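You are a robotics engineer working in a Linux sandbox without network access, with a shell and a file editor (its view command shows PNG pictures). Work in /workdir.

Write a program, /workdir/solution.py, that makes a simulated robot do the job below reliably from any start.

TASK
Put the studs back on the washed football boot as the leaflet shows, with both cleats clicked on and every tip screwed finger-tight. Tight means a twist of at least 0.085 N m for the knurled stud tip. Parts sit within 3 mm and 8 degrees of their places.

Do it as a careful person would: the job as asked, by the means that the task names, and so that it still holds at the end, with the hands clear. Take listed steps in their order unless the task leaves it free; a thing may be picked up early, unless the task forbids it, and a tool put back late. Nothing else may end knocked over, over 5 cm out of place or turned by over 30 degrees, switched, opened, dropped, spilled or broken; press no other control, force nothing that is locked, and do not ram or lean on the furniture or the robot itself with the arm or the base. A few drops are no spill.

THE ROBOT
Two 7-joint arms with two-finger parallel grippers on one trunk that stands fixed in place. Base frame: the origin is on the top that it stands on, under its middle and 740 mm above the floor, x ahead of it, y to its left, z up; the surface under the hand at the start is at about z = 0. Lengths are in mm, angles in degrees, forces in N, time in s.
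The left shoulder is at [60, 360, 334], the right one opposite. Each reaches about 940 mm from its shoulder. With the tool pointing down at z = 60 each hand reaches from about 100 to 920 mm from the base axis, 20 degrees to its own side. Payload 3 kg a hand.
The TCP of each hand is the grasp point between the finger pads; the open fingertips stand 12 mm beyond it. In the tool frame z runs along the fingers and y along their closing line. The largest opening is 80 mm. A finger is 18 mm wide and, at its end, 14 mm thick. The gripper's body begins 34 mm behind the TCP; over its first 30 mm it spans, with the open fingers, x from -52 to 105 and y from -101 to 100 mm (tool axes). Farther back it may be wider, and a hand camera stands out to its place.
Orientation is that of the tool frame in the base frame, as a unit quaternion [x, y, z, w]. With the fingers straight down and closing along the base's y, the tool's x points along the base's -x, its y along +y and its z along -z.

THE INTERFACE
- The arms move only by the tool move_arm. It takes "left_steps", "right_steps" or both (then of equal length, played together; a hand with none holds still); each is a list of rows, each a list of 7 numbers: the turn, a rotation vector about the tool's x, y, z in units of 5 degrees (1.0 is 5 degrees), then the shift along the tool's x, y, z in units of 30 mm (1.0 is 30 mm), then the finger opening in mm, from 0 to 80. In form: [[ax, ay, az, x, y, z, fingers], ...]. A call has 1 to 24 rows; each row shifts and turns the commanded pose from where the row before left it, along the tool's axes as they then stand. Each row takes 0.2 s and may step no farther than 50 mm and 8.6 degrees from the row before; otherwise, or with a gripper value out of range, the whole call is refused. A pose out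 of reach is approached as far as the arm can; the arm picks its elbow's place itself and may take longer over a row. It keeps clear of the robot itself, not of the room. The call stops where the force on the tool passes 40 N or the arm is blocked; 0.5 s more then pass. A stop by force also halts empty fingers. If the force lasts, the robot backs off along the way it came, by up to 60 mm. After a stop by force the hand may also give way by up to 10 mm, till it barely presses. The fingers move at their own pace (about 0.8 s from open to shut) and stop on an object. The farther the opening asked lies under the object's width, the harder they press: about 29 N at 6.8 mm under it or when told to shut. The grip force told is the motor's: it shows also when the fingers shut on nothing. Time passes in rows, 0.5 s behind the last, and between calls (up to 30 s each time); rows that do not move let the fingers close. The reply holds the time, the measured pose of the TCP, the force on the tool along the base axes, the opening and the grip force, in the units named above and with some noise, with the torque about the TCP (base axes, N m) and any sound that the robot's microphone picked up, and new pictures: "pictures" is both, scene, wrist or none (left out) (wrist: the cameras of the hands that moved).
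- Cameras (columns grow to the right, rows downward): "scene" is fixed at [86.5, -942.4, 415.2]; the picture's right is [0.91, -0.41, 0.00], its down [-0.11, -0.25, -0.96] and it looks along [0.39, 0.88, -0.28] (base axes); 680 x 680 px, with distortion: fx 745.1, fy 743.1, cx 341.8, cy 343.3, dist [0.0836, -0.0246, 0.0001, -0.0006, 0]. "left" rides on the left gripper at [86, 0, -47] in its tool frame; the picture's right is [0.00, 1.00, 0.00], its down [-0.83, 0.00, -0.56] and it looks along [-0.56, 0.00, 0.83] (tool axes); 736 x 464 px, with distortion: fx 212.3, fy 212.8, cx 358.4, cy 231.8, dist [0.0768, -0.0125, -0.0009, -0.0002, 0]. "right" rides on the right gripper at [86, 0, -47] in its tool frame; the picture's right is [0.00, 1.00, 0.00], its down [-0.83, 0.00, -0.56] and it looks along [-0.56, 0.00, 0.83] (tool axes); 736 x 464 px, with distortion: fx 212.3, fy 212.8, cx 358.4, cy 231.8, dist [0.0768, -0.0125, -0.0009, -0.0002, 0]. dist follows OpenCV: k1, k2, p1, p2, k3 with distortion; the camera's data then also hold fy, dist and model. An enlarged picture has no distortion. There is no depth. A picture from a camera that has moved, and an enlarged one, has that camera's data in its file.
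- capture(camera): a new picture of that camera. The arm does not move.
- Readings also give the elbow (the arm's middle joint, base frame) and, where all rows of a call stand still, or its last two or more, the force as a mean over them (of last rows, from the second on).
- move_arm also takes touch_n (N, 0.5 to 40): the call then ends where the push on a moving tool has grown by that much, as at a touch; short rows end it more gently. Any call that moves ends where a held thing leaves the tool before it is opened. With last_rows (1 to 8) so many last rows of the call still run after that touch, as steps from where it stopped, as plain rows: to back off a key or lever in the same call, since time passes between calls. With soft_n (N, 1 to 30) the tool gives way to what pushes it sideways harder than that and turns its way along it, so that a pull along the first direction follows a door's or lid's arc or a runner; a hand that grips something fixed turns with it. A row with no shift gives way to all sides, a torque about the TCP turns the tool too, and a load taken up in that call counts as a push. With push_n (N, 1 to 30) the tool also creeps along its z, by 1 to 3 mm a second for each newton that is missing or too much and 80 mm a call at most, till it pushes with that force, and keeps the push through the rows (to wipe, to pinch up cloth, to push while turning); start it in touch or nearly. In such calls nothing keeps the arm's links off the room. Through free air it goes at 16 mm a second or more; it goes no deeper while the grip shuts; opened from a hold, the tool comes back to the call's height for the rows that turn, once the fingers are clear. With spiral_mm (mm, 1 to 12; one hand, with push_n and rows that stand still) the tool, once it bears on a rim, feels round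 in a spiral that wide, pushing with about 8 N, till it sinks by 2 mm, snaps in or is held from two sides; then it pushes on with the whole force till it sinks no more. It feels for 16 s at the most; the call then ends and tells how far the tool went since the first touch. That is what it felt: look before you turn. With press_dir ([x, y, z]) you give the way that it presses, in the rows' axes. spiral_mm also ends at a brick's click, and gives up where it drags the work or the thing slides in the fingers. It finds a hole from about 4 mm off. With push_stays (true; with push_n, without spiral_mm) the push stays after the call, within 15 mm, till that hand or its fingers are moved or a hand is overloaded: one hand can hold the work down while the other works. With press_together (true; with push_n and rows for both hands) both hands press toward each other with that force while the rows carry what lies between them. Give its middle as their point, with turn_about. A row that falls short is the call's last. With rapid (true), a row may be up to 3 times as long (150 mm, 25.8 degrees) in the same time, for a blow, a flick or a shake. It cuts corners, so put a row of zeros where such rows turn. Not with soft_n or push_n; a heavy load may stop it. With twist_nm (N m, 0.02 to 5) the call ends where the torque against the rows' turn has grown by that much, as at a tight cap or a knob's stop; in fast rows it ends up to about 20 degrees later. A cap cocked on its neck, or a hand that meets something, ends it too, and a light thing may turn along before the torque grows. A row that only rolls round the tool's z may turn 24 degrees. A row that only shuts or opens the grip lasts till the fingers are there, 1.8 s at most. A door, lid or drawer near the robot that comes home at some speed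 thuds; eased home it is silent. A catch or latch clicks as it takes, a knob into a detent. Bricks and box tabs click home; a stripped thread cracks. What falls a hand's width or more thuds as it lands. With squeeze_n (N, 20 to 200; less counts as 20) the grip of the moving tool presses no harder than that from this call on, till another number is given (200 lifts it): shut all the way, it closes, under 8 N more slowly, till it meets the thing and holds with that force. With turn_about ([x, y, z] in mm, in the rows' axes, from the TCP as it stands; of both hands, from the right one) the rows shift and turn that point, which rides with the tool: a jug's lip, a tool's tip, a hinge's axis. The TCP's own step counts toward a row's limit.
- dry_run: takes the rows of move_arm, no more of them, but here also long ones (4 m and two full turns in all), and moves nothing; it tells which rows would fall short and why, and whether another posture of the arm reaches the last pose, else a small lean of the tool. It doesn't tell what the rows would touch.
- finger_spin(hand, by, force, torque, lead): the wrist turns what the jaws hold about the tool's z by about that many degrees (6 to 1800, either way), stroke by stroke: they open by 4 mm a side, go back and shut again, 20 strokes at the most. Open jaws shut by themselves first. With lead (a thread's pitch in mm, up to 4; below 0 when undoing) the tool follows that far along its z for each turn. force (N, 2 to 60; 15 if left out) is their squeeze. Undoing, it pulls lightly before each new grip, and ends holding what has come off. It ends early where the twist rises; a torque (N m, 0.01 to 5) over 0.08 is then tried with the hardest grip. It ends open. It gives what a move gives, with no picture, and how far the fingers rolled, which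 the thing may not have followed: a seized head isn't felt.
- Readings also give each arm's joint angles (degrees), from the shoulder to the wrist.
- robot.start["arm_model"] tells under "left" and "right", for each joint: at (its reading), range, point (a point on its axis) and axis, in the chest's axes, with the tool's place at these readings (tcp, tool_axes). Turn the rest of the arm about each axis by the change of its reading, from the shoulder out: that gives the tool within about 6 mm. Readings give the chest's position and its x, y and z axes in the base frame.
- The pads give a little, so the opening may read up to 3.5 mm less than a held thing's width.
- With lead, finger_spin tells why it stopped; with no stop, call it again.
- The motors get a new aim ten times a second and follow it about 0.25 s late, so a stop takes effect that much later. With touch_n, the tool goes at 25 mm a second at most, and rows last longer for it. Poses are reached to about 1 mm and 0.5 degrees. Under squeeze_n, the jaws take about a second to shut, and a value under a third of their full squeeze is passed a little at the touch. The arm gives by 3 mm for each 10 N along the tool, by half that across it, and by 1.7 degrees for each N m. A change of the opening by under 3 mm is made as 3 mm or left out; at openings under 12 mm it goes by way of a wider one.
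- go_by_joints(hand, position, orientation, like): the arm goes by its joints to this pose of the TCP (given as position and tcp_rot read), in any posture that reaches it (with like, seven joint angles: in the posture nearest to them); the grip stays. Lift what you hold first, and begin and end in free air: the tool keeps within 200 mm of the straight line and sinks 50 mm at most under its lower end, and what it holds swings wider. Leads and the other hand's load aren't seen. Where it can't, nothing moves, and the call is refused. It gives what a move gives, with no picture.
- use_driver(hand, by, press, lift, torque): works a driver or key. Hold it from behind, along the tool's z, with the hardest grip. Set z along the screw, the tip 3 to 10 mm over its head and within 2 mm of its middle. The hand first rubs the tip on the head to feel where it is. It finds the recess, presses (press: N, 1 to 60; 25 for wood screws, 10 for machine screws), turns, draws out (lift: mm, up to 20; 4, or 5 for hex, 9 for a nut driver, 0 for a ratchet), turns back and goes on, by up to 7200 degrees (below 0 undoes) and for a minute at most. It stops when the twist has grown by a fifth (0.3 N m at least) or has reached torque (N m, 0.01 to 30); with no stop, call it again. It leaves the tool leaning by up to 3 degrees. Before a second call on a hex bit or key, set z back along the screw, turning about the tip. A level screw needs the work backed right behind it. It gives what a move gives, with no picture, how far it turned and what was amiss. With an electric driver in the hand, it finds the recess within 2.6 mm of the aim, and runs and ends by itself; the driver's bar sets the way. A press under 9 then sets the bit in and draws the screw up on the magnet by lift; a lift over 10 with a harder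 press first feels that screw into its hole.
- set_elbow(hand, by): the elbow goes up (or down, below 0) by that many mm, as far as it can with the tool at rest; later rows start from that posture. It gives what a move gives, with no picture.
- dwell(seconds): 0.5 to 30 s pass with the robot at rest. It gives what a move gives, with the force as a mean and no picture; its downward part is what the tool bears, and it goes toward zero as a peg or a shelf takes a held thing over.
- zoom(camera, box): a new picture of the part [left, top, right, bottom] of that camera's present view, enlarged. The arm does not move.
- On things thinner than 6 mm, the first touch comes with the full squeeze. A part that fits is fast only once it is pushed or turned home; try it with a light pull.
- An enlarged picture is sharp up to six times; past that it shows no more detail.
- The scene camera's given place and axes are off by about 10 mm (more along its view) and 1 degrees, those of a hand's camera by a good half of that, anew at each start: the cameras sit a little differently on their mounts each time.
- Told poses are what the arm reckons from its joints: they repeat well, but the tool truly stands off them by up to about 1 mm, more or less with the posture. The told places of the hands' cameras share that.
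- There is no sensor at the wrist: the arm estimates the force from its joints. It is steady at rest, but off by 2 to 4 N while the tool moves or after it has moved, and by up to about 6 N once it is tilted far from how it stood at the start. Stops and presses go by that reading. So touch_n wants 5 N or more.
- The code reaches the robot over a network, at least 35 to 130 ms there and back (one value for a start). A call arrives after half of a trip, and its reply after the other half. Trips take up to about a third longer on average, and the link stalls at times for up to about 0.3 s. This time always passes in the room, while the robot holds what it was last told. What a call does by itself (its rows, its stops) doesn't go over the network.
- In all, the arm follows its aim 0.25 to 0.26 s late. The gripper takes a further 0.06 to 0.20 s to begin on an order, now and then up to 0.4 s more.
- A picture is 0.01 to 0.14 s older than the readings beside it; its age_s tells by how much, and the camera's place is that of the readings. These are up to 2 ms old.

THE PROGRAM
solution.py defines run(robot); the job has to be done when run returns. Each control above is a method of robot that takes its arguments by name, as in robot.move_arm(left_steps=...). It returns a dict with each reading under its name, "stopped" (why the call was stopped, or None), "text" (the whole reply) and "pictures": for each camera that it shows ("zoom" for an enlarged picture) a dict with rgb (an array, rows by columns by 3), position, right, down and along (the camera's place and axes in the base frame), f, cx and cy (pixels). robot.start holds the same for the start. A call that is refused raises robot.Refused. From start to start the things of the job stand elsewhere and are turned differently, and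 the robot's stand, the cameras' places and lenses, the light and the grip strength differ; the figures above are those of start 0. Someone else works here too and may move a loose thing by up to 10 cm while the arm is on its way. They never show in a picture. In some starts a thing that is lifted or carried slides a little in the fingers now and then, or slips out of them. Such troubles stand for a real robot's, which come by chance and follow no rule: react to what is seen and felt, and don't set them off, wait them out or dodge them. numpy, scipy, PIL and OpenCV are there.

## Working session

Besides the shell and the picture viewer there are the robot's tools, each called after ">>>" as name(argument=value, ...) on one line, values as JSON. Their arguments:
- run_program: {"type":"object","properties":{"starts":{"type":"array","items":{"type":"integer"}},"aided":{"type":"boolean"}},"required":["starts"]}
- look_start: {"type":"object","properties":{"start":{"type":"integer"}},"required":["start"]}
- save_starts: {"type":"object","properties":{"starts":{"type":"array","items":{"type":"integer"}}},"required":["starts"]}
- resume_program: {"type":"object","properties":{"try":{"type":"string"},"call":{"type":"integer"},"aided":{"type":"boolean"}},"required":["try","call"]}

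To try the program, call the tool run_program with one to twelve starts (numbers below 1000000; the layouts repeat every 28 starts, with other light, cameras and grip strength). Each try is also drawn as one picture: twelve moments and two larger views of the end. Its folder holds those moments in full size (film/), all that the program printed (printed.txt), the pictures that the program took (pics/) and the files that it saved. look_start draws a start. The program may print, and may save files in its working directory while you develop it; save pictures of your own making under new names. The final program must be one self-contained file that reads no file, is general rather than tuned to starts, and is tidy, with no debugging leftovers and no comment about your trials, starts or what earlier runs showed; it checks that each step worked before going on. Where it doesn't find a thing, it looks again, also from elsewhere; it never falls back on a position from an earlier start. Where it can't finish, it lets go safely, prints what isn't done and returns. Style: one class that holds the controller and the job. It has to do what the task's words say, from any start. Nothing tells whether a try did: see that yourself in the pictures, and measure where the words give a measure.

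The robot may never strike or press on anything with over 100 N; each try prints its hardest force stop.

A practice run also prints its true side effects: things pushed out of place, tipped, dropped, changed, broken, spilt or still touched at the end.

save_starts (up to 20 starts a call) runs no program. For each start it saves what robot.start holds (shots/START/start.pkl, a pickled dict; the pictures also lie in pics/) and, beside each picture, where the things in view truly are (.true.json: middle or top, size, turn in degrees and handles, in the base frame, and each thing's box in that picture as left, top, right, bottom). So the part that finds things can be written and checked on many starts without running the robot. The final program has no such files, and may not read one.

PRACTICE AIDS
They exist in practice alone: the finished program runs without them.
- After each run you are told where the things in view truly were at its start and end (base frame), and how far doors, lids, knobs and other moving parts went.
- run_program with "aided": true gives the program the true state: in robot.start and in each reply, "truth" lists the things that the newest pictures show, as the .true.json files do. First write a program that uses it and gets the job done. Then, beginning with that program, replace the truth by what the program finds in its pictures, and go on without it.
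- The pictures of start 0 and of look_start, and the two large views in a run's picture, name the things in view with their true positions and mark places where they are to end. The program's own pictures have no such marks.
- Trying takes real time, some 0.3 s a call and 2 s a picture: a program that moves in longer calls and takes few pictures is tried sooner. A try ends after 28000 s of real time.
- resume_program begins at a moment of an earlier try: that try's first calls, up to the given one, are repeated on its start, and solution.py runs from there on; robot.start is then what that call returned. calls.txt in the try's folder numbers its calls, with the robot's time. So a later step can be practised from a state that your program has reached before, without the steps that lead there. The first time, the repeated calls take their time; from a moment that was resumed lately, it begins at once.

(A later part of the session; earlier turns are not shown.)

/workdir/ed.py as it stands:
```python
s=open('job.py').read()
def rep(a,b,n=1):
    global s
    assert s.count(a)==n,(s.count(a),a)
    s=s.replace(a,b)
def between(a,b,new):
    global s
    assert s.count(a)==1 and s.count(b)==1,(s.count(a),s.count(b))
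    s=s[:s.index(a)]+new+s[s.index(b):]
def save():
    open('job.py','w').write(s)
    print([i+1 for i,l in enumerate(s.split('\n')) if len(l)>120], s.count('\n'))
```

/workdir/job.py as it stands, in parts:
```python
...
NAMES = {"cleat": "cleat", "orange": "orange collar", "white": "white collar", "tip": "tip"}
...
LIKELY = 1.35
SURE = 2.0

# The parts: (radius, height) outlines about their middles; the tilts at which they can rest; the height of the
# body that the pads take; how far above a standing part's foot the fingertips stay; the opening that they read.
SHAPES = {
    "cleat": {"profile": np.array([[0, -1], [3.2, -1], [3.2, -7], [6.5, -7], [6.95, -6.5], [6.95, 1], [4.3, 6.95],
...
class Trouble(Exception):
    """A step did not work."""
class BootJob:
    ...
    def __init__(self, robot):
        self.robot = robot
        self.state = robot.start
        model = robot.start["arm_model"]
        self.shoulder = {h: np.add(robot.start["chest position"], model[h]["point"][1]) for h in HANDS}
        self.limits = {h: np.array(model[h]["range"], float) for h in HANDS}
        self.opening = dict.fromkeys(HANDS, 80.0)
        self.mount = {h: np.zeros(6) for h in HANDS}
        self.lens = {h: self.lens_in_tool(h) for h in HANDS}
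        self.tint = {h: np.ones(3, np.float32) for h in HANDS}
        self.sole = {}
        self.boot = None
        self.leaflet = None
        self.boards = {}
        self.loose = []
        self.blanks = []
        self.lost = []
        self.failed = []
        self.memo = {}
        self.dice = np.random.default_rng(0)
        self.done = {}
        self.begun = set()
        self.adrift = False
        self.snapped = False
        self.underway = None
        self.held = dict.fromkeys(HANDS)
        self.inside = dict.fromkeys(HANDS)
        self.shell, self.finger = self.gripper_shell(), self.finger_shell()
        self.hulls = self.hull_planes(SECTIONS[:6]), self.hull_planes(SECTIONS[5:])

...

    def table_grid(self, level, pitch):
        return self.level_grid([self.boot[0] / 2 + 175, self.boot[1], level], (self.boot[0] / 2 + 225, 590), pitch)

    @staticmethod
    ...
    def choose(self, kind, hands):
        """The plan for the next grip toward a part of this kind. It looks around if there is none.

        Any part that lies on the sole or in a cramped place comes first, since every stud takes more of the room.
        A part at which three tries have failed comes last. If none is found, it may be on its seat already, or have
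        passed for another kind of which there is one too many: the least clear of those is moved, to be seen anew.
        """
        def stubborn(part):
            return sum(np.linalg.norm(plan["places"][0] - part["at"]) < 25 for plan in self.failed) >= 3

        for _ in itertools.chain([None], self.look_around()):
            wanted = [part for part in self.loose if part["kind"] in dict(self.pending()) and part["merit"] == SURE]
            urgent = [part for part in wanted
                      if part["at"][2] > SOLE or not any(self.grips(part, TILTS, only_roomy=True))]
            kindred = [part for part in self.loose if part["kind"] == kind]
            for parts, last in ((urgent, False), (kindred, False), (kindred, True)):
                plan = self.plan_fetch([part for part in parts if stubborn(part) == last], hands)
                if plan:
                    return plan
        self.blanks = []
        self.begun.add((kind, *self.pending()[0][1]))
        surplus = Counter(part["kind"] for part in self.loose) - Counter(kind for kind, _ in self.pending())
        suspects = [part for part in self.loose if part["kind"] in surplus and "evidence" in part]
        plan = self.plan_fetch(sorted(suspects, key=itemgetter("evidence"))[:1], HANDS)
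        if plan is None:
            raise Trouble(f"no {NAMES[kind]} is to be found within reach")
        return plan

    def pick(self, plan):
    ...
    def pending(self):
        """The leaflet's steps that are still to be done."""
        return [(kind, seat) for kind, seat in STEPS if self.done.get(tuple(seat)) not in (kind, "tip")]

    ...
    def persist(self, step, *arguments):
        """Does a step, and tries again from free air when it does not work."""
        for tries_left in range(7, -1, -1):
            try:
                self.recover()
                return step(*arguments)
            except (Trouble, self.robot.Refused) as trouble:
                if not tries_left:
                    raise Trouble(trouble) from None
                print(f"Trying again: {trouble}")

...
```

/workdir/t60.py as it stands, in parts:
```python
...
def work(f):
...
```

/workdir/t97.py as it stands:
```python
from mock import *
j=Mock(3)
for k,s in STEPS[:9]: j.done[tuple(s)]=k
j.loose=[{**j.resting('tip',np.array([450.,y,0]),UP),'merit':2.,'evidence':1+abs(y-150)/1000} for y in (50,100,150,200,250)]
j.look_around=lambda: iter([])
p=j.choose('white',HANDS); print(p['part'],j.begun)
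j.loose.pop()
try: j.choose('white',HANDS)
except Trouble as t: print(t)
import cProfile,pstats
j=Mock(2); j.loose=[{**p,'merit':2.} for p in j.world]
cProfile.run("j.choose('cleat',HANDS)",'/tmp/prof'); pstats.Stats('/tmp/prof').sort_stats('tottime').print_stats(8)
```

View /tmp/a.png

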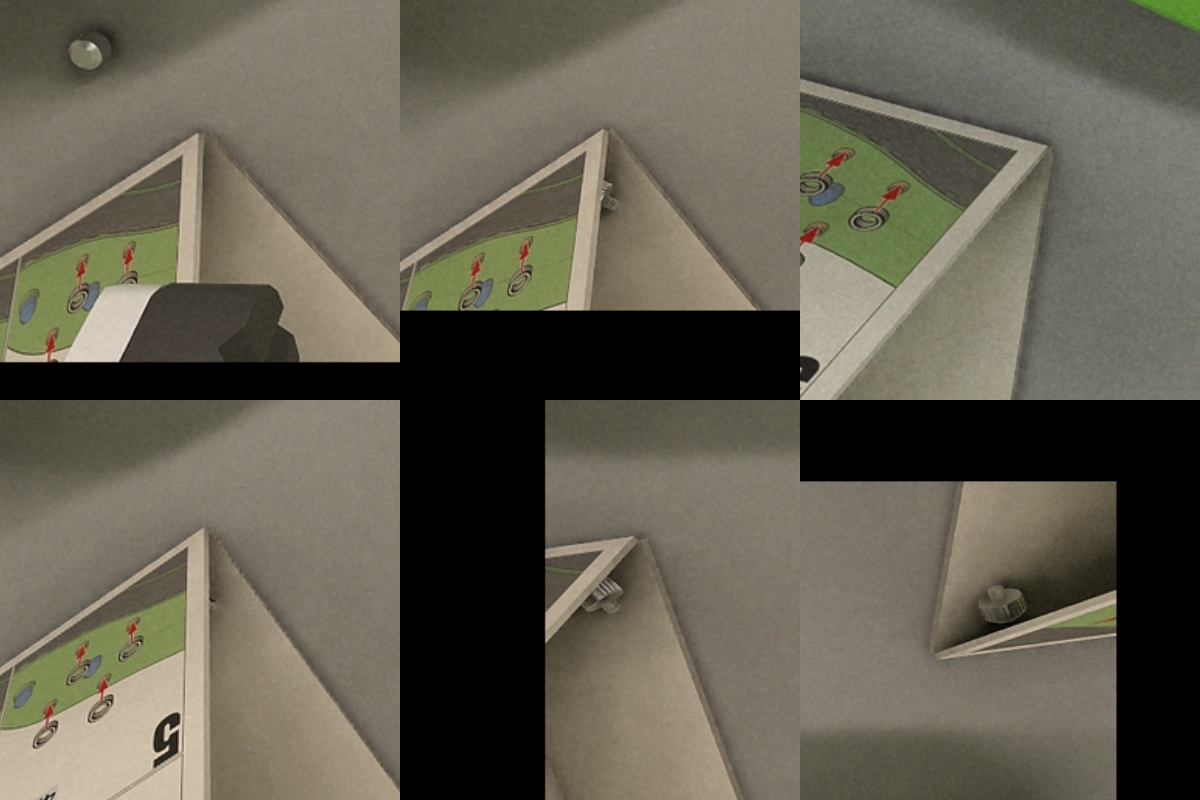

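```bash
cd /workdir && python3 - <<'E'
exec(open('ed.py').read())
rep("""    def table_grid(self, level, pitch):
""","""    def table_grid(self, level, pitch):
        \"\"\"A grid over the table, from its edge between the arms' bases to far beyond the boot.\"\"\"
""")
rep("""        self.failed = []
        self.memo = {}
""","""        self.failed = []
        self.fruitless = 0
        self.memo = {}
""")
rep("""        self.blanks = []
        self.begun.add((kind, *self.pending()[0][1]))
""","""        self.blanks = []
        self.begun.add((kind, *self.pending()[0][1]))
""")
rep("""        if plan is None:
            raise Trouble(f"no {NAMES[kind]} is to be found within reach")
""","""        if plan is None:
            self.fruitless += 1
            raise Trouble(f"no {NAMES[kind]} is to be found within reach")
""")
rep('''        """Does a step, and tries again from free air when it does not work."""
        for tries_left in range(7, -1, -1):
''','''        """Does a step, and tries again from free air when it does not work."""
        self.fruitless = 0
        for tries_left in reversed(range(TRIES)):
''')
rep("                if not tries_left:\n","                if not tries_left or self.fruitless == SEARCHES:\n")
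rep("""SURE = 2.0
""","""SURE = 2.0
# How often a step is tried, and how often the whole table is searched in vain for its part.
TRIES = 8
SEARCHES = 3
""")
save()
E
diff job.py v/job_056.py; python3 t97.py 2>&1 | head -4; cp job.py solution.py; cp job.py v/job_058.py; LIM=500 timeout 550 python3 mock.py 3
```

```text
[] 1921
89,91d88
< # How often a step is tried, and how often the whole table is searched in vain for its part.
< TRIES = 8
< SEARCHES = 3
135d131
<         self.fruitless = 0
1039,1040c1035
<         """A grid over the table, from its edge between the arms' bases to far beyond the boot."""
<         return self.level_grid([self.boot[0] / 2 + 175, self.boot[1], level], (self.boot[0] / 2 + 225, 590), pitch)
---
>         return self.level_grid([self.boot[0] / 2 + 210, self.boot[1], level], (self.boot[0] / 2 + 190, 590), pitch)
1550d1544
<             self.fruitless += 1
1887,1888c1881
<         self.fruitless = 0
<         for tries_left in reversed(range(TRIES)):
---
>         for tries_left in range(7, -1, -1):
1893c1886
<                 if not tries_left or self.fruitless == SEARCHES:
---
>                 if not tries_left:
{'kind': 'tip', 'at': array([450., 150.,   8.]), 'axis': array([0., 0., 1.]), 'merit': 2.0, 'evidence': 1.0} {('white', np.float64(29.0), np.float64(-50.0), np.float64(146.4))}
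no white collar is to be found within reach
Sun Jan  3 03:55:28 2027    /tmp/prof

3 cpu145 picks17 stock7s/30legs/14 t[ -25 -232]:l2b11 t[  33 -362]:l-8 t[ -79 -129]:l-8
```

>>> run_program(starts=[225,227,229,231,233,235,237,239,241,243,245,247])

```text
start 225: the program ran to its end; ended at 1903 s after 987 calls; force stops 0; side effects: none; picture: runs/058_start225/film.png
truly, at the start (base frame, mm): orange stud collar middle [375.0, 419.0, 21.0], turned -114.0 degrees; orange stud collar middle [354.0, 373.0, 21.0], turned -114.0 degrees; white stud collar middle [334.0, 327.0, 20.0], turned -114.0 degrees; white stud collar middle [313.0, 282.0, 20.0], turned -114.0 degrees; white stud collar middle [421.0, 398.0, 20.0], turned -114.0 degrees; white stud collar middle [400.0, 353.0, 20.0], turned -114.0 degrees; blue cleat middle [157.0, 209.0, 7.0], turned -35.0 degrees; blue cleat middle [186.0, 419.0, 7.0], turned -42.0 degrees; knurled stud tip middle [149.0, -261.0, 8.0], turned 63.0 degrees; knurled stud tip middle [168.0, 82.0, 8.0], turned -78.0 degrees; knurled stud tip middle [176.0, -315.0, 8.0], turned 58.0 degrees; knurled stud tip middle [154.0, -167.0, 8.0], turned 121.0 degrees; knurled stud tip middle [358.0, -307.0, 8.0], turned 95.0 degrees; knurled stud tip middle [191.0, -189.0, 8.0], turned -7.0 degrees; boot leaflet middle [532.0, -119.0, 133.0], turned -74.0 degrees; football boot middle [240.0, 50.0, 96.0], turned -90.0 degrees
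truly, at the end (base frame, mm): orange stud collar middle [260.0, 141.0, 149.0], turned 151.0 degrees; orange stud collar middle [218.0, 141.0, 149.0], turned 144.0 degrees; white stud collar middle [211.0, 45.0, 147.0], turned -173.0 degrees; white stud collar middle [266.0, 45.0, 147.0], turned 32.0 degrees; white stud collar middle [267.0, 0.0, 146.0], turned 2.0 degrees; white stud collar middle [210.0, -1.0, 147.0], turned -97.0 degrees; blue cleat middle [239.0, 22.0, 150.0], turned 133.0 degrees; blue cleat middle [236.0, -40.0, 150.0], turned 66.0 degrees; knurled stud tip middle [268.0, 0.0, 152.0], turned 147.0 degrees; knurled stud tip middle [260.0, 141.0, 156.0], turned 28.0 degrees; knurled stud tip middle [218.0, 141.0, 156.0], turned -8.0 degrees; knurled stud tip middle [210.0, 0.0, 152.0], turned 37.0 degrees; knurled stud tip middle [211.0, 45.0, 153.0], turned 115.0 degrees; knurled stud tip middle [267.0, 45.0, 153.0], turned 179.0 degrees
Trying again: there is no free way for the left arm
All studs are on the boot.

start 227: the program ran to its end; ended at 1756 s after 926 calls; force stops 1, the hardest at 40 N; side effects: none; picture: runs/058_start227/film.png
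truly, at the start (base frame, mm): orange stud collar middle [191.0, 258.0, 21.0], turned -73.0 degrees; orange stud collar middle [206.0, 210.0, 21.0], turned -73.0 degrees; white stud collar middle [220.0, 162.0, 20.0], turned -73.0 degrees; white stud collar middle [234.0, 114.0, 20.0], turned -73.0 degrees; white stud collar middle [239.0, 272.0, 20.0], turned -73.0 degrees; white stud collar middle [253.0, 224.0, 20.0], turned -73.0 degrees; blue cleat middle [395.0, 384.0, 7.0], turned 84.0 degrees; blue cleat middle [286.0, 368.0, 7.0], turned -138.0 degrees; knurled stud tip middle [200.0, -234.0, 8.0], turned 45.0 degrees; knurled stud tip middle [265.0, -282.0, 8.0], turned 125.0 degrees; knurled stud tip middle [416.0, -315.0, 8.0], turned -31.0 degrees; knurled stud tip middle [211.0, -179.0, 8.0], turned -155.0 degrees; knurled stud tip middle [323.0, -412.0, 8.0], turned -171.0 degrees; knurled stud tip middle [422.0, -201.0, 8.0], turned 144.0 degrees; boot leaflet middle [627.0, -247.0, 133.0], turned -94.0 degrees; football boot middle [290.0, -50.0, 96.0], turned -90.0 degrees
truly, at the end (base frame, mm): orange stud collar middle [316.0, 40.0, 149.0], turned 129.0 degrees; orange stud collar middle [274.0, 43.0, 149.0], turned -118.0 degrees; white stud collar middle [263.0, -53.0, 147.0], turned -6.0 degrees; white stud collar middle [318.0, -100.0, 147.0], turned 23.0 degrees; white stud collar middle [260.0, -98.0, 147.0], turned -7.0 degrees; white stud collar middle [318.0, -55.0, 147.0], turned -175.0 degrees; blue cleat middle [285.0, -139.0, 150.0], turned 166.0 degrees; blue cleat middle [290.0, -77.0, 150.0], turned -119.0 degrees; knurled stud tip middle [263.0, -53.0, 153.0], turned -132.0 degrees; knurled stud tip middle [274.0,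 43.0, 156.0], turned -160.0 degrees; knurled stud tip middle [316.0, 41.0, 156.0], turned -169.0 degrees; knurled stud tip middle [318.0, -100.0, 152.0], turned -176.0 degrees; knurled stud tip middle [260.0, -98.0, 152.0], turned -38.0 degrees; knurled stud tip middle [319.0, -55.0, 153.0], turned -141.0 degrees
Trying again: the right hand met something
Trying again: the orange collar has shifted in the fingers
All studs are on the boot.

start 229: the program ran to its end; ended at 1938 s after 979 calls; force stops 0; side effects: none; picture: runs/058_start229/film.png
truly, at the start (base frame, mm): orange stud collar middle [330.0, 247.0, 21.0], turned -74.0 degrees; orange stud collar middle [343.0, 198.0, 21.0], turned -74.0 degrees; white stud collar middle [356.0, 150.0, 20.0], turned -74.0 degrees; white stud collar middle [370.0, 102.0, 20.0], turned -74.0 degrees; white stud collar middle [378.0, 260.0, 20.0], turned -74.0 degrees; white stud collar middle [391.0, 212.0, 20.0], turned -74.0 degrees; blue cleat middle [166.0, 216.0, 7.0], turned 124.0 degrees; blue cleat middle [307.0, -51.0, 7.0], turned -97.0 degrees; knurled stud tip middle [365.0, -183.0, 8.0], turned 125.0 degrees; knurled stud tip middle [376.0, -395.0, 8.0], turned 119.0 degrees; knurled stud tip middle [183.0, -212.0, 8.0], turned -44.0 degrees; knurled stud tip middle [153.0, -53.0, 8.0], turned -51.0 degrees; knurled stud tip middle [167.0, -105.0, 8.0], turned 71.0 degrees; knurled stud tip middle [362.0, -361.0, 8.0], turned 12.0 degrees; boot leaflet middle [589.0, -287.0, 133.0], turned -91.0 degrees; football boot middle [240.0, -50.0, 96.0], turned -90.0 degrees
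truly, at the end (base frame, mm): orange stud collar middle [265.0, 40.0, 149.0], turned -108.0 degrees; orange stud collar middle [224.0, 41.0, 149.0], turned 144.0 degrees; white stud collar middle [214.0, -54.0, 147.0], turned -79.0 degrees; white stud collar middle [269.0, -56.0, 147.0], turned 66.0 degrees; white stud collar middle [212.0, -100.0, 147.0], turned -130.0 degrees; white stud collar middle [269.0, -101.0, 147.0], turned -9.0 degrees; blue cleat middle [241.0, -78.0, 150.0], turned -162.0 degrees; blue cleat middle [236.0, -140.0, 150.0], turned 39.0 degrees; knurled stud tip middle [212.0, -99.0, 152.0], turned 149.0 degrees; knurled stud tip middle [214.0, -54.0, 153.0], turned -138.0 degrees; knurled stud tip middle [266.0, 40.0, 156.0], turned -94.0 degrees; knurled stud tip middle [224.0, 41.0, 156.0], turned 119.0 degrees; knurled stud tip middle [270.0, -101.0, 152.0], turned 85.0 degrees; knurled stud tip middle [270.0, -56.0, 153.0], turned 14.0 degrees
All studs are on the boot.

start 231: the program ran to its end; ended at 2386 s after 1270 calls; force stops 0; side effects: none; picture: runs/058_start231/film.png
truly, at the start (base frame, mm): orange stud collar middle [363.0, 374.0, 21.0], turned -83.0 degrees; orange stud collar middle [369.0, 324.0, 21.0], turned -83.0 degrees; white stud collar middle [375.0, 275.0, 20.0], turned -83.0 degrees; white stud collar middle [381.0, 225.0, 20.0], turned -83.0 degrees; white stud collar middle [412.0, 380.0, 20.0], turned -83.0 degrees; white stud collar middle [419.0, 331.0, 20.0], turned -83.0 degrees; blue cleat middle [414.0, 25.0, 7.0], turned -27.0 degrees; blue cleat middle [372.0, 147.0, 7.0], turned -95.0 degrees; knurled stud tip middle [356.0, -307.0, 8.0], turned 119.0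 degrees; knurled stud tip middle [219.0, -264.0, 8.0], turned -108.0 degrees; knurled stud tip middle [323.0, -79.0, 8.0], turned -109.0 degrees; knurled stud tip middle [383.0, -48.0, 8.0], turned 106.0 degrees; knurled stud tip middle [408.0, -173.0, 8.0], turned 99.0 degrees; knurled stud tip middle [209.0, -64.0, 8.0], turned 126.0 degrees; boot leaflet middle [583.0, -150.0, 133.0], turned -88.0 degrees; football boot middle [290.0, 50.0, 96.0], turned -90.0 degrees
truly, at the end (base frame, mm): orange stud collar middle [316.0, 140.0, 149.0], turned 176.0 degrees; orange stud collar middle [275.0, 142.0, 149.0], turned 145.0 degrees; white stud collar middle [263.0, 46.0, 147.0], turned 174.0 degrees; white stud collar middle [261.0, 1.0, 147.0], turned -136.0 degrees; white stud collar middle [318.0, -2.0, 147.0], turned -48.0 degrees; white stud collar middle [318.0, 44.0, 147.0], turned 34.0 degrees; blue cleat middle [290.0, 22.0, 150.0], turned 34.0 degrees; blue cleat middle [284.0, -40.0, 150.0], turned -4.0 degrees; knurled stud tip middle [274.0, 142.0, 156.0], turned -61.0 degrees; knurled stud tip middle [316.0, 140.0, 156.0], turned 57.0 degrees; knurled stud tip middle [319.0, 44.0, 153.0], turned 23.0 degrees; knurled stud tip middle [260.0, 1.0, 152.0], turned 133.0 degrees; knurled stud tip middle [263.0, 46.0, 153.0], turned -19.0 degrees; knurled stud tip middle [318.0, -1.0, 152.0], turned 40.0 degrees
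Trying again: the tip slipped out of the fingers
Trying again: the white collar does not show on its bush
All studs are on the boot.

start 233: the program ran to its end; ended at 1668 s after 908 calls; force stops 1, the hardest at 40 N; side effects: none; picture: runs/058_start233/film.png
truly, at the start (base frame, mm): orange stud collar middle [401.0, 350.0, 21.0], turned -111.0 degrees; orange stud collar middle [383.0, 304.0, 21.0], turned -111.0 degrees; white stud collar middle [365.0, 257.0, 20.0], turned -111.0 degrees; white stud collar middle [347.0, 210.0, 20.0], turned -111.0 degrees; white stud collar middle [448.0, 332.0, 20.0], turned -111.0 degrees; white stud collar middle [430.0, 285.0, 20.0], turned -111.0 degrees; blue cleat middle [211.0, 238.0, 7.0], turned -25.0 degrees; blue cleat middle [436.0, 99.0, 7.0], turned 29.0 degrees; knurled stud tip middle [223.0, -313.0, 8.0], turned 146.0 degrees; knurled stud tip middle [200.0, -164.0, 8.0], turned -103.0 degrees; knurled stud tip middle [384.0, -18.0, 8.0], turned 174.0 degrees; knurled stud tip middle [212.0, 161.0, 8.0], turned -98.0 degrees; knurled stud tip middle [355.0, -96.0, 8.0], turned -38.0 degrees; knurled stud tip middle [258.0, -338.0, 8.0], turned 133.0 degrees; football boot middle [290.0, 50.0, 96.0], turned -90.0 degrees
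truly, at the end (base frame, mm): orange stud collar middle [316.0, 141.0, 149.0], turned 73.0 degrees; orange stud collar middle [275.0, 144.0, 149.0], turned 133.0 degrees; white stud collar middle [264.0, 47.0, 147.0], turned 174.0 degrees; white stud collar middle [319.0, 1.0, 147.0], turned -40.0 degrees; white stud collar middle [261.0, 3.0, 147.0], turned -113.0 degrees; white stud collar middle [320.0, 46.0, 147.0], turned 50.0 degrees; blue cleat middle [286.0, -38.0, 150.0], turned 15.0 degrees; blue cleat middle [291.0, 24.0, 150.0], turned 115.0 degrees; knurled stud tip middle [264.0, 48.0, 153.0], turned -10.0 degrees; knurled stud tip middle [320.0, 45.0, 153.0], turned -13.0 degrees; knurled stud tip middle [261.0, 3.0, 152.0], turned 38.0 degrees; knurled stud tip middle [319.0, 0.0, 152.0], turned -72.0 degrees; knurled stud tip middle [275.0, 143.0, 156.0], turned -84.0 degrees; knurled stud tip middle [317.0, 142.0, 156.0], turned -1.0 degrees
Trying again: the left hand met something
All studs are on the boot.

start 235: the program ran to its end; ended at 2155 s after 1077 calls; force stops 0; side effects: none; picture: runs/058_start235/film.png
truly, at the start (base frame, mm): orange stud collar middle [230.0, 299.0, 21.0], turned -78.0 degrees; orange stud collar middle [241.0, 250.0, 21.0], turned -78.0 degrees; white stud collar middle [251.0, 201.0, 20.0], turned -78.0 degrees; white stud collar middle [262.0, 152.0, 20.0], turned -78.0 degrees; white stud collar middle [279.0, 310.0, 20.0], turned -78.0 degrees; white stud collar middle [290.0, 261.0, 20.0], turned -78.0 degrees; blue cleat middle [208.0, 7.0, 7.0], turned 59.0 degrees; blue cleat middle [381.0, 240.0, 7.0], turned 0.0 degrees; knurled stud tip middle [250.0, -165.0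, 7.0], turned -168.0 degrees; knurled stud tip middle [225.0, -136.0, 8.0], turned -6.0 degrees; knurled stud tip middle [255.0, -385.0, 8.0], turned 110.0 degrees; knurled stud tip middle [327.0, -396.0, 8.0], turned -86.0 degrees; knurled stud tip middle [270.0, -438.0, 8.0], turned 73.0 degrees; knurled stud tip middle [400.0, -257.0, 8.0], turned 111.0 degrees; boot leaflet middle [542.0, -401.0, 133.0], turned -96.0 degrees; football boot middle [290.0, -50.0, 96.0], turned -90.0 degrees
truly, at the end (base frame, mm): orange stud collar middle [316.0, 41.0, 149.0], turned 177.0 degrees; orange stud collar middle [275.0, 43.0, 149.0], turned -124.0 degrees; white stud collar middle [262.0, -99.0, 147.0], turned -107.0 degrees; white stud collar middle [264.0, -53.0, 147.0], turned -179.0 degrees; white stud collar middle [320.0, -55.0, 147.0], turned 142.0 degrees; white stud collar middle [319.0, -101.0, 147.0], turned 137.0 degrees; blue cleat middle [286.0, -139.0, 150.0], turned -27.0 degrees; blue cleat middle [291.0, -77.0, 150.0], turned 0.0 degrees; knurled stud tip middle [319.0, -100.0, 152.0], turned 139.0 degrees; knurled stud tip middle [261.0, -98.0, 152.0], turned -103.0 degrees; knurled stud tip middle [320.0, -55.0, 153.0], turned 132.0 degrees; knurled stud tip middle [264.0, -53.0, 153.0], turned -153.0 degrees; knurled stud tip middle [316.0, 41.0, 156.0], turned 83.0 degrees; knurled stud tip middle [275.0, 42.0, 156.0], turned -137.0 degrees
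Trying again: the tip slipped out of the fingers
All studs are on the boot.

start 237: the program ran to its end; ended at 1704 s after 922 calls; force stops 0; side effects: none; picture: runs/058_start237/film.png
truly, at the start (base frame, mm): orange stud collar middle [236.0, 268.0, 21.0], turned -59.0 degrees; orange stud collar middle [262.0, 225.0, 21.0], turned -59.0 degrees; white stud collar middle [287.0, 182.0, 20.0], turned -59.0 degrees; white stud collar middle [313.0, 139.0, 20.0], turned -59.0 degrees; white stud collar middle [279.0, 294.0, 20.0], turned -59.0 degrees; white stud collar middle [305.0, 251.0, 20.0], turned -59.0 degrees; blue cleat middle [443.0, 62.0, 7.0], turned 127.0 degrees; knurled stud tip middle [226.0, -116.0, 8.0], turned -168.0 degrees; knurled stud tip middle [298.0, -301.0, 8.0], turned -87.0 degrees; knurled stud tip middle [239.0, -181.0, 8.0], turned 124.0 degrees; knurled stud tip middle [386.0, -118.0, 8.0], turned 150.0 degrees; knurled stud tip middle [224.0, -262.0, 8.0], turned -88.0 degrees; knurled stud tip middle [257.0, -335.0, 8.0], turned 136.0 degrees; boot leaflet middle [576.0, -222.0, 133.0], turned -84.0 degrees
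truly, at the end (base frame, mm): orange stud collar middle [316.0, 42.0, 149.0], turned -145.0 degrees; orange stud collar middle [274.0, 43.0, 149.0], turned -99.0 degrees; white stud collar middle [263.0, -53.0, 147.0], turned -162.0 degrees; white stud collar middle [262.0, -98.0, 147.0], turned -72.0 degrees; white stud collar middle [319.0, -99.0, 147.0], turned 119.0 degrees; white stud collar middle [319.0, -54.0, 147.0], turned -156.0 degrees; blue cleat middle [291.0, -76.0, 150.0], turned -129.0 degrees; blue cleat middle [286.0, -139.0, 150.0], turned 110.0 degrees; knurled stud tip middle [319.0, -100.0, 152.0], turned 129.0 degrees; knurled stud tip middle [273.0, 43.0, 156.0], turned -67.0 degrees; knurled stud tip middle [319.0, -55.0, 153.0], turned 70.0 degrees; knurled stud tip middle [261.0, -98.0, 152.0], turned 37.0 degrees; knurled stud tip middle [263.0, -53.0, 153.0], turned 108.0 degrees; knurled stud tip middle [315.0, 42.0, 156.0], turned -57.0 degrees
Trying again: the tip has shifted in the fingers
All studs are on the boot.

start 239: the program ran to its end; ended at 1792 s after 952 calls; force stops 0; side effects: none; picture: runs/058_start239/film.png
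truly, at the start (base frame, mm): orange stud collar middle [349.0, 300.0, 21.0], turned -80.0 degrees; orange stud collar middle [358.0, 250.0, 21.0], turned -80.0 degrees; white stud collar middle [366.0, 201.0, 20.0], turned -80.0 degrees; white stud collar middle [374.0, 152.0, 20.0], turned -80.0 degrees; white stud collar middle [399.0, 308.0, 20.0], turned -80.0 degrees; white stud collar middle [407.0, 259.0, 20.0], turned -80.0 degrees; blue cleat middle [252.0, 356.0, 7.0], turned -28.0 degrees; blue cleat middle [232.0, 306.0, 7.0], turned -170.0 degrees; knurled stud tip middle [385.0, -423.0, 8.0], turned -156.0 degrees; knurled stud tip middle [412.0, -44.0, 8.0], turned 21.0 degrees; knurled stud tip middle [195.0, -103.0, 8.0], turned 100.0 degrees; knurled stud tip middle [338.0, -447.0, 8.0], turned -106.0 degrees; knurled stud tip middle [249.0, -228.0, 8.0], turned -76.0 degrees; knurled stud tip middle [351.0, -389.0, 8.0], turned -170.0 degrees; football boot middle [290.0, -50.0, 96.0], turned -90.0 degrees; peg board middle [386.0, 230.0, 10.0], turned -80.0 degrees
truly, at the end (base frame, mm): orange stud collar middle [315.0, 42.0, 149.0], turned -142.0 degrees; orange stud collar middle [274.0, 43.0, 149.0], turned 134.0 degrees; white stud collar middle [263.0, -52.0, 147.0], turned -123.0 degrees; white stud collar middle [319.0, -54.0, 147.0], turned 68.0 degrees; white stud collar middle [319.0, -100.0, 147.0], turned -129.0 degrees; white stud collar middle [261.0, -97.0, 147.0], turned -97.0 degrees; blue cleat middle [285.0, -138.0, 150.0], turned 102.0 degrees; blue cleat middle [291.0, -76.0, 150.0], turned -127.0 degrees; knurled stud tip middle [274.0, 43.0, 156.0], turned 110.0 degrees; knurled stud tip middle [319.0, -100.0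, 152.0], turned -128.0 degrees; knurled stud tip middle [261.0, -97.0, 152.0], turned 140.0 degrees; knurled stud tip middle [316.0, 42.0, 156.0], turned 101.0 degrees; knurled stud tip middle [319.0, -55.0, 153.0], turned -69.0 degrees; knurled stud tip middle [263.0, -53.0, 153.0], turned -49.0 degrees
All studs are on the boot.

start 241: the program ran to its end; ended at 1952 s after 977 calls; force stops 0; side effects: none; picture: runs/058_start241/film.png
truly, at the start (base frame, mm): orange stud collar middle [299.0, 323.0, 21.0], turned -107.0 degrees; orange stud collar middle [284.0, 275.0, 21.0], turned -107.0 degrees; white stud collar middle [269.0, 228.0, 20.0], turned -107.0 degrees; white stud collar middle [254.0, 180.0, 20.0], turned -107.0 degrees; white stud collar middle [347.0, 308.0, 20.0], turned -107.0 degrees; white stud collar middle [332.0, 260.0, 20.0], turned -107.0 degrees; blue cleat middle [219.0, 30.0, 7.0], turned -74.0 degrees; blue cleat middle [427.0, -83.0, 7.0], turned -38.0 degrees; knurled stud tip middle [245.0, -418.0, 8.0], turned 18.0 degrees; knurled stud tip middle [297.0, -413.0, 8.0], turned 52.0 degrees; knurled stud tip middle [235.0, -332.0, 8.0], turned 131.0 degrees; knurled stud tip middle [357.0, -1.0, 8.0], turned 41.0 degrees; knurled stud tip middle [386.0, -152.0, 8.0], turned 149.0 degrees; knurled stud tip middle [429.0, -169.0, 8.0], turned 124.0 degrees; boot leaflet middle [620.0, -239.0, 133.0], turned -103.0 degrees; football boot middle [290.0, -50.0, 96.0], turned -90.0 degrees
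truly, at the end (base frame, mm): orange stud collar middle [311.0, 41.0, 149.0], turned 131.0 degrees; orange stud collar middle [270.0, 41.0, 149.0], turned -168.0 degrees; white stud collar middle [317.0, -55.0, 147.0], turned 147.0 degrees; white stud collar middle [261.0, -100.0, 147.0], turned -147.0 degrees; white stud collar middle [318.0, -100.0, 146.0], turned 102.0 degrees; white stud collar middle [262.0, -55.0, 147.0], turned -84.0 degrees; blue cleat middle [289.0, -78.0, 150.0], turned -113.0 degrees; blue cleat middle [286.0, -140.0, 150.0], turned -22.0 degrees; knurled stud tip middle [262.0, -55.0, 153.0], turned -92.0 degrees; knurled stud tip middle [318.0, -55.0, 153.0], turned -119.0 degrees; knurled stud tip middle [269.0, 41.0, 156.0], turned -20.0 degrees; knurled stud tip middle [318.0, -100.0, 152.0], turned -30.0 degrees; knurled stud tip middle [260.0, -100.0, 152.0], turned 90.0 degrees; knurled stud tip middle [311.0, 41.0, 156.0], turned -177.0 degrees
Trying again: the cleat slipped out of the fingers
All studs are on the boot.

start 243: the program ran to its end; ended at 1784 s after 954 calls; force stops 0; side effects: none; picture: runs/058_start243/film.png
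truly, at the start (base frame, mm): orange stud collar middle [373.0, 385.0, 21.0], turned -112.0 degrees; orange stud collar middle [354.0, 338.0, 21.0], turned -112.0 degrees; white stud collar middle [335.0, 292.0, 20.0], turned -112.0 degrees; white stud collar middle [317.0, 246.0, 20.0], turned -112.0 degrees; white stud collar middle [419.0, 366.0, 20.0], turned -112.0 degrees; white stud collar middle [400.0, 320.0, 20.0], turned -112.0 degrees; blue cleat middle [203.0, 7.0, 7.0], turned 28.0 degrees; blue cleat middle [229.0, 269.0, 7.0], turned -14.0 degrees; knurled stud tip middle [342.0, -319.0, 8.0], turned 168.0 degrees; knurled stud tip middle [368.0, -53.0, 8.0], turned 86.0 degrees; knurled stud tip middle [207.0, -141.0, 8.0], turned 20.0 degrees; knurled stud tip middle [392.0, 21.0, 8.0], turned -24.0 degrees; knurled stud tip middle [395.0, 64.0, 8.0], turned -155.0 degrees; knurled stud tip middle [265.0, -305.0, 8.0], turned 171.0 degrees; football boot middle [290.0, 50.0, 96.0], turned -90.0 degrees; boot leaflet middle [542.0, -258.0, 133.0], turned -79.0 degrees
truly, at the end (base frame, mm): orange stud collar middle [316.0, 141.0, 149.0], turned -97.0 degrees; orange stud collar middle [275.0, 143.0, 149.0], turned 124.0 degrees; white stud collar middle [264.0, 48.0, 147.0], turned 157.0 degrees; white stud collar middle [319.0, 45.0, 147.0], turned 57.0 degrees; white stud collar middle [319.0, 0.0, 147.0], turned 179.0 degrees; white stud collar middle [260.0, 2.0, 147.0], turned -114.0 degrees; blue cleat middle [285.0, -39.0, 150.0], turned -55.0 degrees; blue cleat middle [290.0, 24.0, 150.0], turned 39.0 degrees; knurled stud tip middle [316.0, 141.0, 156.0], turned -34.0 degrees; knurled stud tip middle [274.0, 143.0, 156.0],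 turned 112.0 degrees; knurled stud tip middle [319.0, 45.0, 153.0], turned 39.0 degrees; knurled stud tip middle [261.0, 2.0, 152.0], turned -13.0 degrees; knurled stud tip middle [318.0, 0.0, 152.0], turned 109.0 degrees; knurled stud tip middle [263.0, 47.0, 153.0], turned -55.0 degrees
All studs are on the boot.

start 245: the program ran to its end; ended at 2170 s after 1078 calls; force stops 0; side effects: none; picture: runs/058_start245/film.png
truly, at the start (base frame, mm): orange stud collar middle [380.0, 406.0, 21.0], turned -88.0 degrees; orange stud collar middle [381.0, 356.0, 21.0], turned -88.0 degrees; white stud collar middle [383.0, 306.0, 20.0], turned -88.0 degrees; white stud collar middle [384.0, 256.0, 20.0], turned -88.0 degrees; white stud collar middle [430.0, 407.0, 20.0], turned -88.0 degrees; white stud collar middle [431.0, 357.0, 20.0], turned -88.0 degrees; blue cleat middle [214.0, 477.0, 7.0], turned -103.0 degrees; blue cleat middle [423.0, 517.0, 7.0], turned 6.0 degrees; knurled stud tip middle [406.0, 189.0, 8.0], turned 38.0 degrees; knurled stud tip middle [349.0, -239.0, 8.0], turned -89.0 degrees; knurled stud tip middle [217.0, 33.0, 8.0], turned 77.0 degrees; knurled stud tip middle [413.0, 113.0, 8.0], turned 28.0 degrees; knurled stud tip middle [250.0, 16.0, 8.0], turned -39.0 degrees; knurled stud tip middle [254.0, -66.0, 8.0], turned -85.0 degrees; football boot middle [290.0, 150.0, 96.0], turned -90.0 degrees; boot leaflet middle [541.0, -180.0, 133.0], turned -86.0 degrees
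truly, at the end (base frame, mm): orange stud collar middle [307.0, 242.0, 149.0], turned 109.0 degrees; orange stud collar middle [266.0, 241.0, 149.0], turned 179.0 degrees; white stud collar middle [260.0, 145.0, 147.0], turned -149.0 degrees; white stud collar middle [319.0, 102.0, 146.0], turned 101.0 degrees; white stud collar middle [316.0, 147.0, 147.0], turned 101.0 degrees; white stud collar middle [261.0, 99.0, 147.0], turned -83.0 degrees; blue cleat middle [287.0, 61.0, 150.0], turned -148.0 degrees; blue cleat middle [289.0, 123.0, 150.0], turned 37.0 degrees; knurled stud tip middle [318.0, 101.0, 152.0], turned -130.0 degrees; knurled stud tip middle [265.0, 241.0, 156.0], turned -18.0 degrees; knurled stud tip middle [316.0, 146.0, 153.0], turned -166.0 degrees; knurled stud tip middle [260.0, 100.0, 152.0], turned -85.0 degrees; knurled stud tip middle [260.0, 145.0, 153.0], turned 31.0 degrees; knurled stud tip middle [307.0, 242.0, 156.0], turned 121.0 degrees
Trying again: the tip does not get tight
All studs are on the boot.

start 247: the program ran to its end; ended at 2019 s after 1075 calls; force stops 0; side effects: none; picture: runs/058_start247/film.png
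truly, at the start (base frame, mm): orange stud collar middle [209.0, 299.0, 21.0], turned -108.0 degrees; orange stud collar middle [193.0, 252.0, 21.0], turned -108.0 degrees; white stud collar middle [177.0, 204.0, 20.0], turned -108.0 degrees; white stud collar middle [162.0, 157.0, 20.0], turned -108.0 degrees; white stud collar middle [256.0, 284.0, 20.0], turned -108.0 degrees; white stud collar middle [240.0, 236.0, 20.0], turned -108.0 degrees; blue cleat middle [388.0, 105.0, 7.0], turned -163.0 degrees; blue cleat middle [369.0, 13.0, 7.0], turned -34.0 degrees; knurled stud tip middle [336.0, -176.0, 8.0], turned 123.0 degrees; knurled stud tip middle [180.0, -310.0, 8.0], turned 9.0 degrees; knurled stud tip middle [365.0, -441.0, 8.0], turned -120.0 degrees; knurled stud tip middle [351.0, -113.0, 8.0], turned 28.0 degrees; knurled stud tip middle [174.0, -425.0, 8.0], turned -128.0 degrees; boot leaflet middle [514.0, -338.0, 133.0], turned -96.0 degrees
truly, at the end (base frame, mm): orange stud collar middle [263.0, -11.0, 149.0], turned -79.0 degrees; orange stud collar middle [222.0, -10.0, 149.0], turned 141.0 degrees; white stud collar middle [212.0, -105.0, 147.0], turned -93.0 degrees; white stud collar middle [268.0, -152.0, 146.0], turned -55.0 degrees; white stud collar middle [267.0, -107.0, 147.0], turned 129.0 degrees; white stud collar middle [209.0, -151.0, 146.0], turned -26.0 degrees; blue cleat middle [234.0, -191.0, 150.0], turned -111.0 degrees; blue cleat middle [239.0, -129.0, 150.0], turned 76.0 degrees; knurled stud tip middle [264.0, -11.0, 156.0], turned -149.0 degrees; knurled stud tip middle [267.0, -153.0, 152.0], turned -127.0 degrees; knurled stud tip middle [222.0, -10.0, 156.0], turned 174.0 degrees; knurled stud tip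 middle [212.0, -106.0, 153.0], turned 137.0 degrees; knurled stud tip middle [209.0, -151.0, 152.0], turned -81.0 degrees; knurled stud tip middle [268.0, -108.0, 153.0], turned -141.0 degrees
Trying again: the orange collar has shifted in the fingers
Trying again: the tip slipped out of the fingers
All studs are on the boot.
```

```bash
cd /workdir; cmp solution.py runs/058_start245/solution.py && echo same; grep -n -i -E "truth|pickle|open\(|debug|trial|layout [0-9]|start [0-9]|print\(" solution.py; awk 'length>120' solution.py | wc -l; python3 - <<'E'
import cv2,glob,numpy as np
ims=[]
for s in range(225,248,2):
    im=cv2.imread(sorted(glob.glob(f'runs/058_start{s}/film/*.png'))[-1])
    b,g,r=np.moveaxis(im.astype('f4'),-1,0)
    m=cv2.GaussianBlur((((b-r)/(b+12)>.4)&(b>g)).astype('f4'),(0,0),12)*cv2.GaussianBlur(((g-np.maximum(r,b))/(g+12)>.2).astype('f4'),(0,0),20)
    y,x=np.unravel_index(m.argmax(),m.shape); k=1.6
    c=cv2.warpAffine(im,np.array([[k,0,170-k*x],[0,k,140-k*y]]),(340,280),flags=cv2.INTER_CUBIC); c=np.clip(c*1.3,0,255).astype('u1')
    cv2.putText(c,str(s),(5,18),0,.6,(0,255,255),2); ims.append(c)
cv2.imwrite('/tmp/a.png',np.vstack([np.hstack(ims[i:i+4]) for i in (0,4,8)]))
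E
```

```text
same
1895:                print(f"Trying again: {trouble}")
1911:            print(f"Giving up: {trouble}")
1915:            print(f"The arms stay where they are: {trouble}")
1917:        print(f"Not fitted: {undone}" if undone else "All studs are on the boot.")
0
```

View /tmp/a.png

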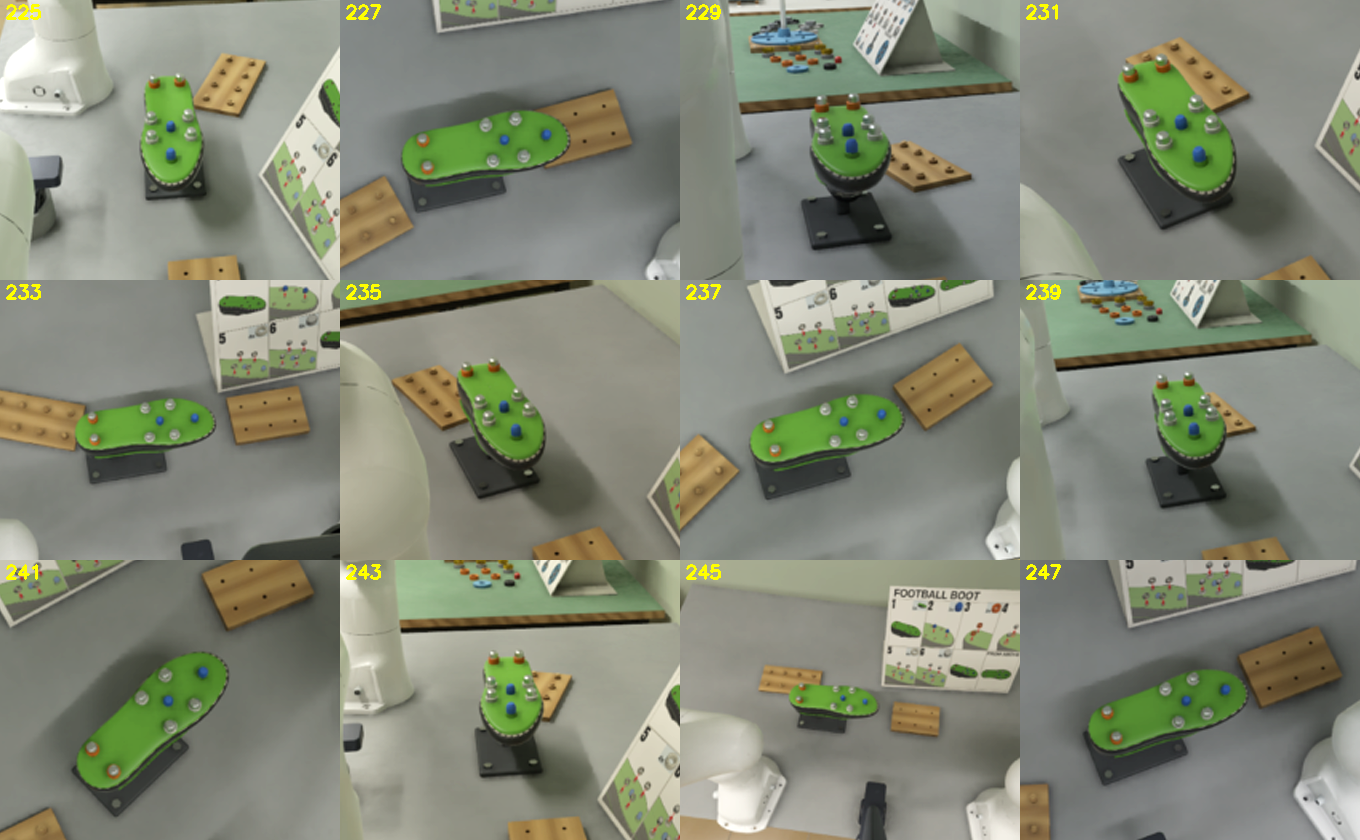

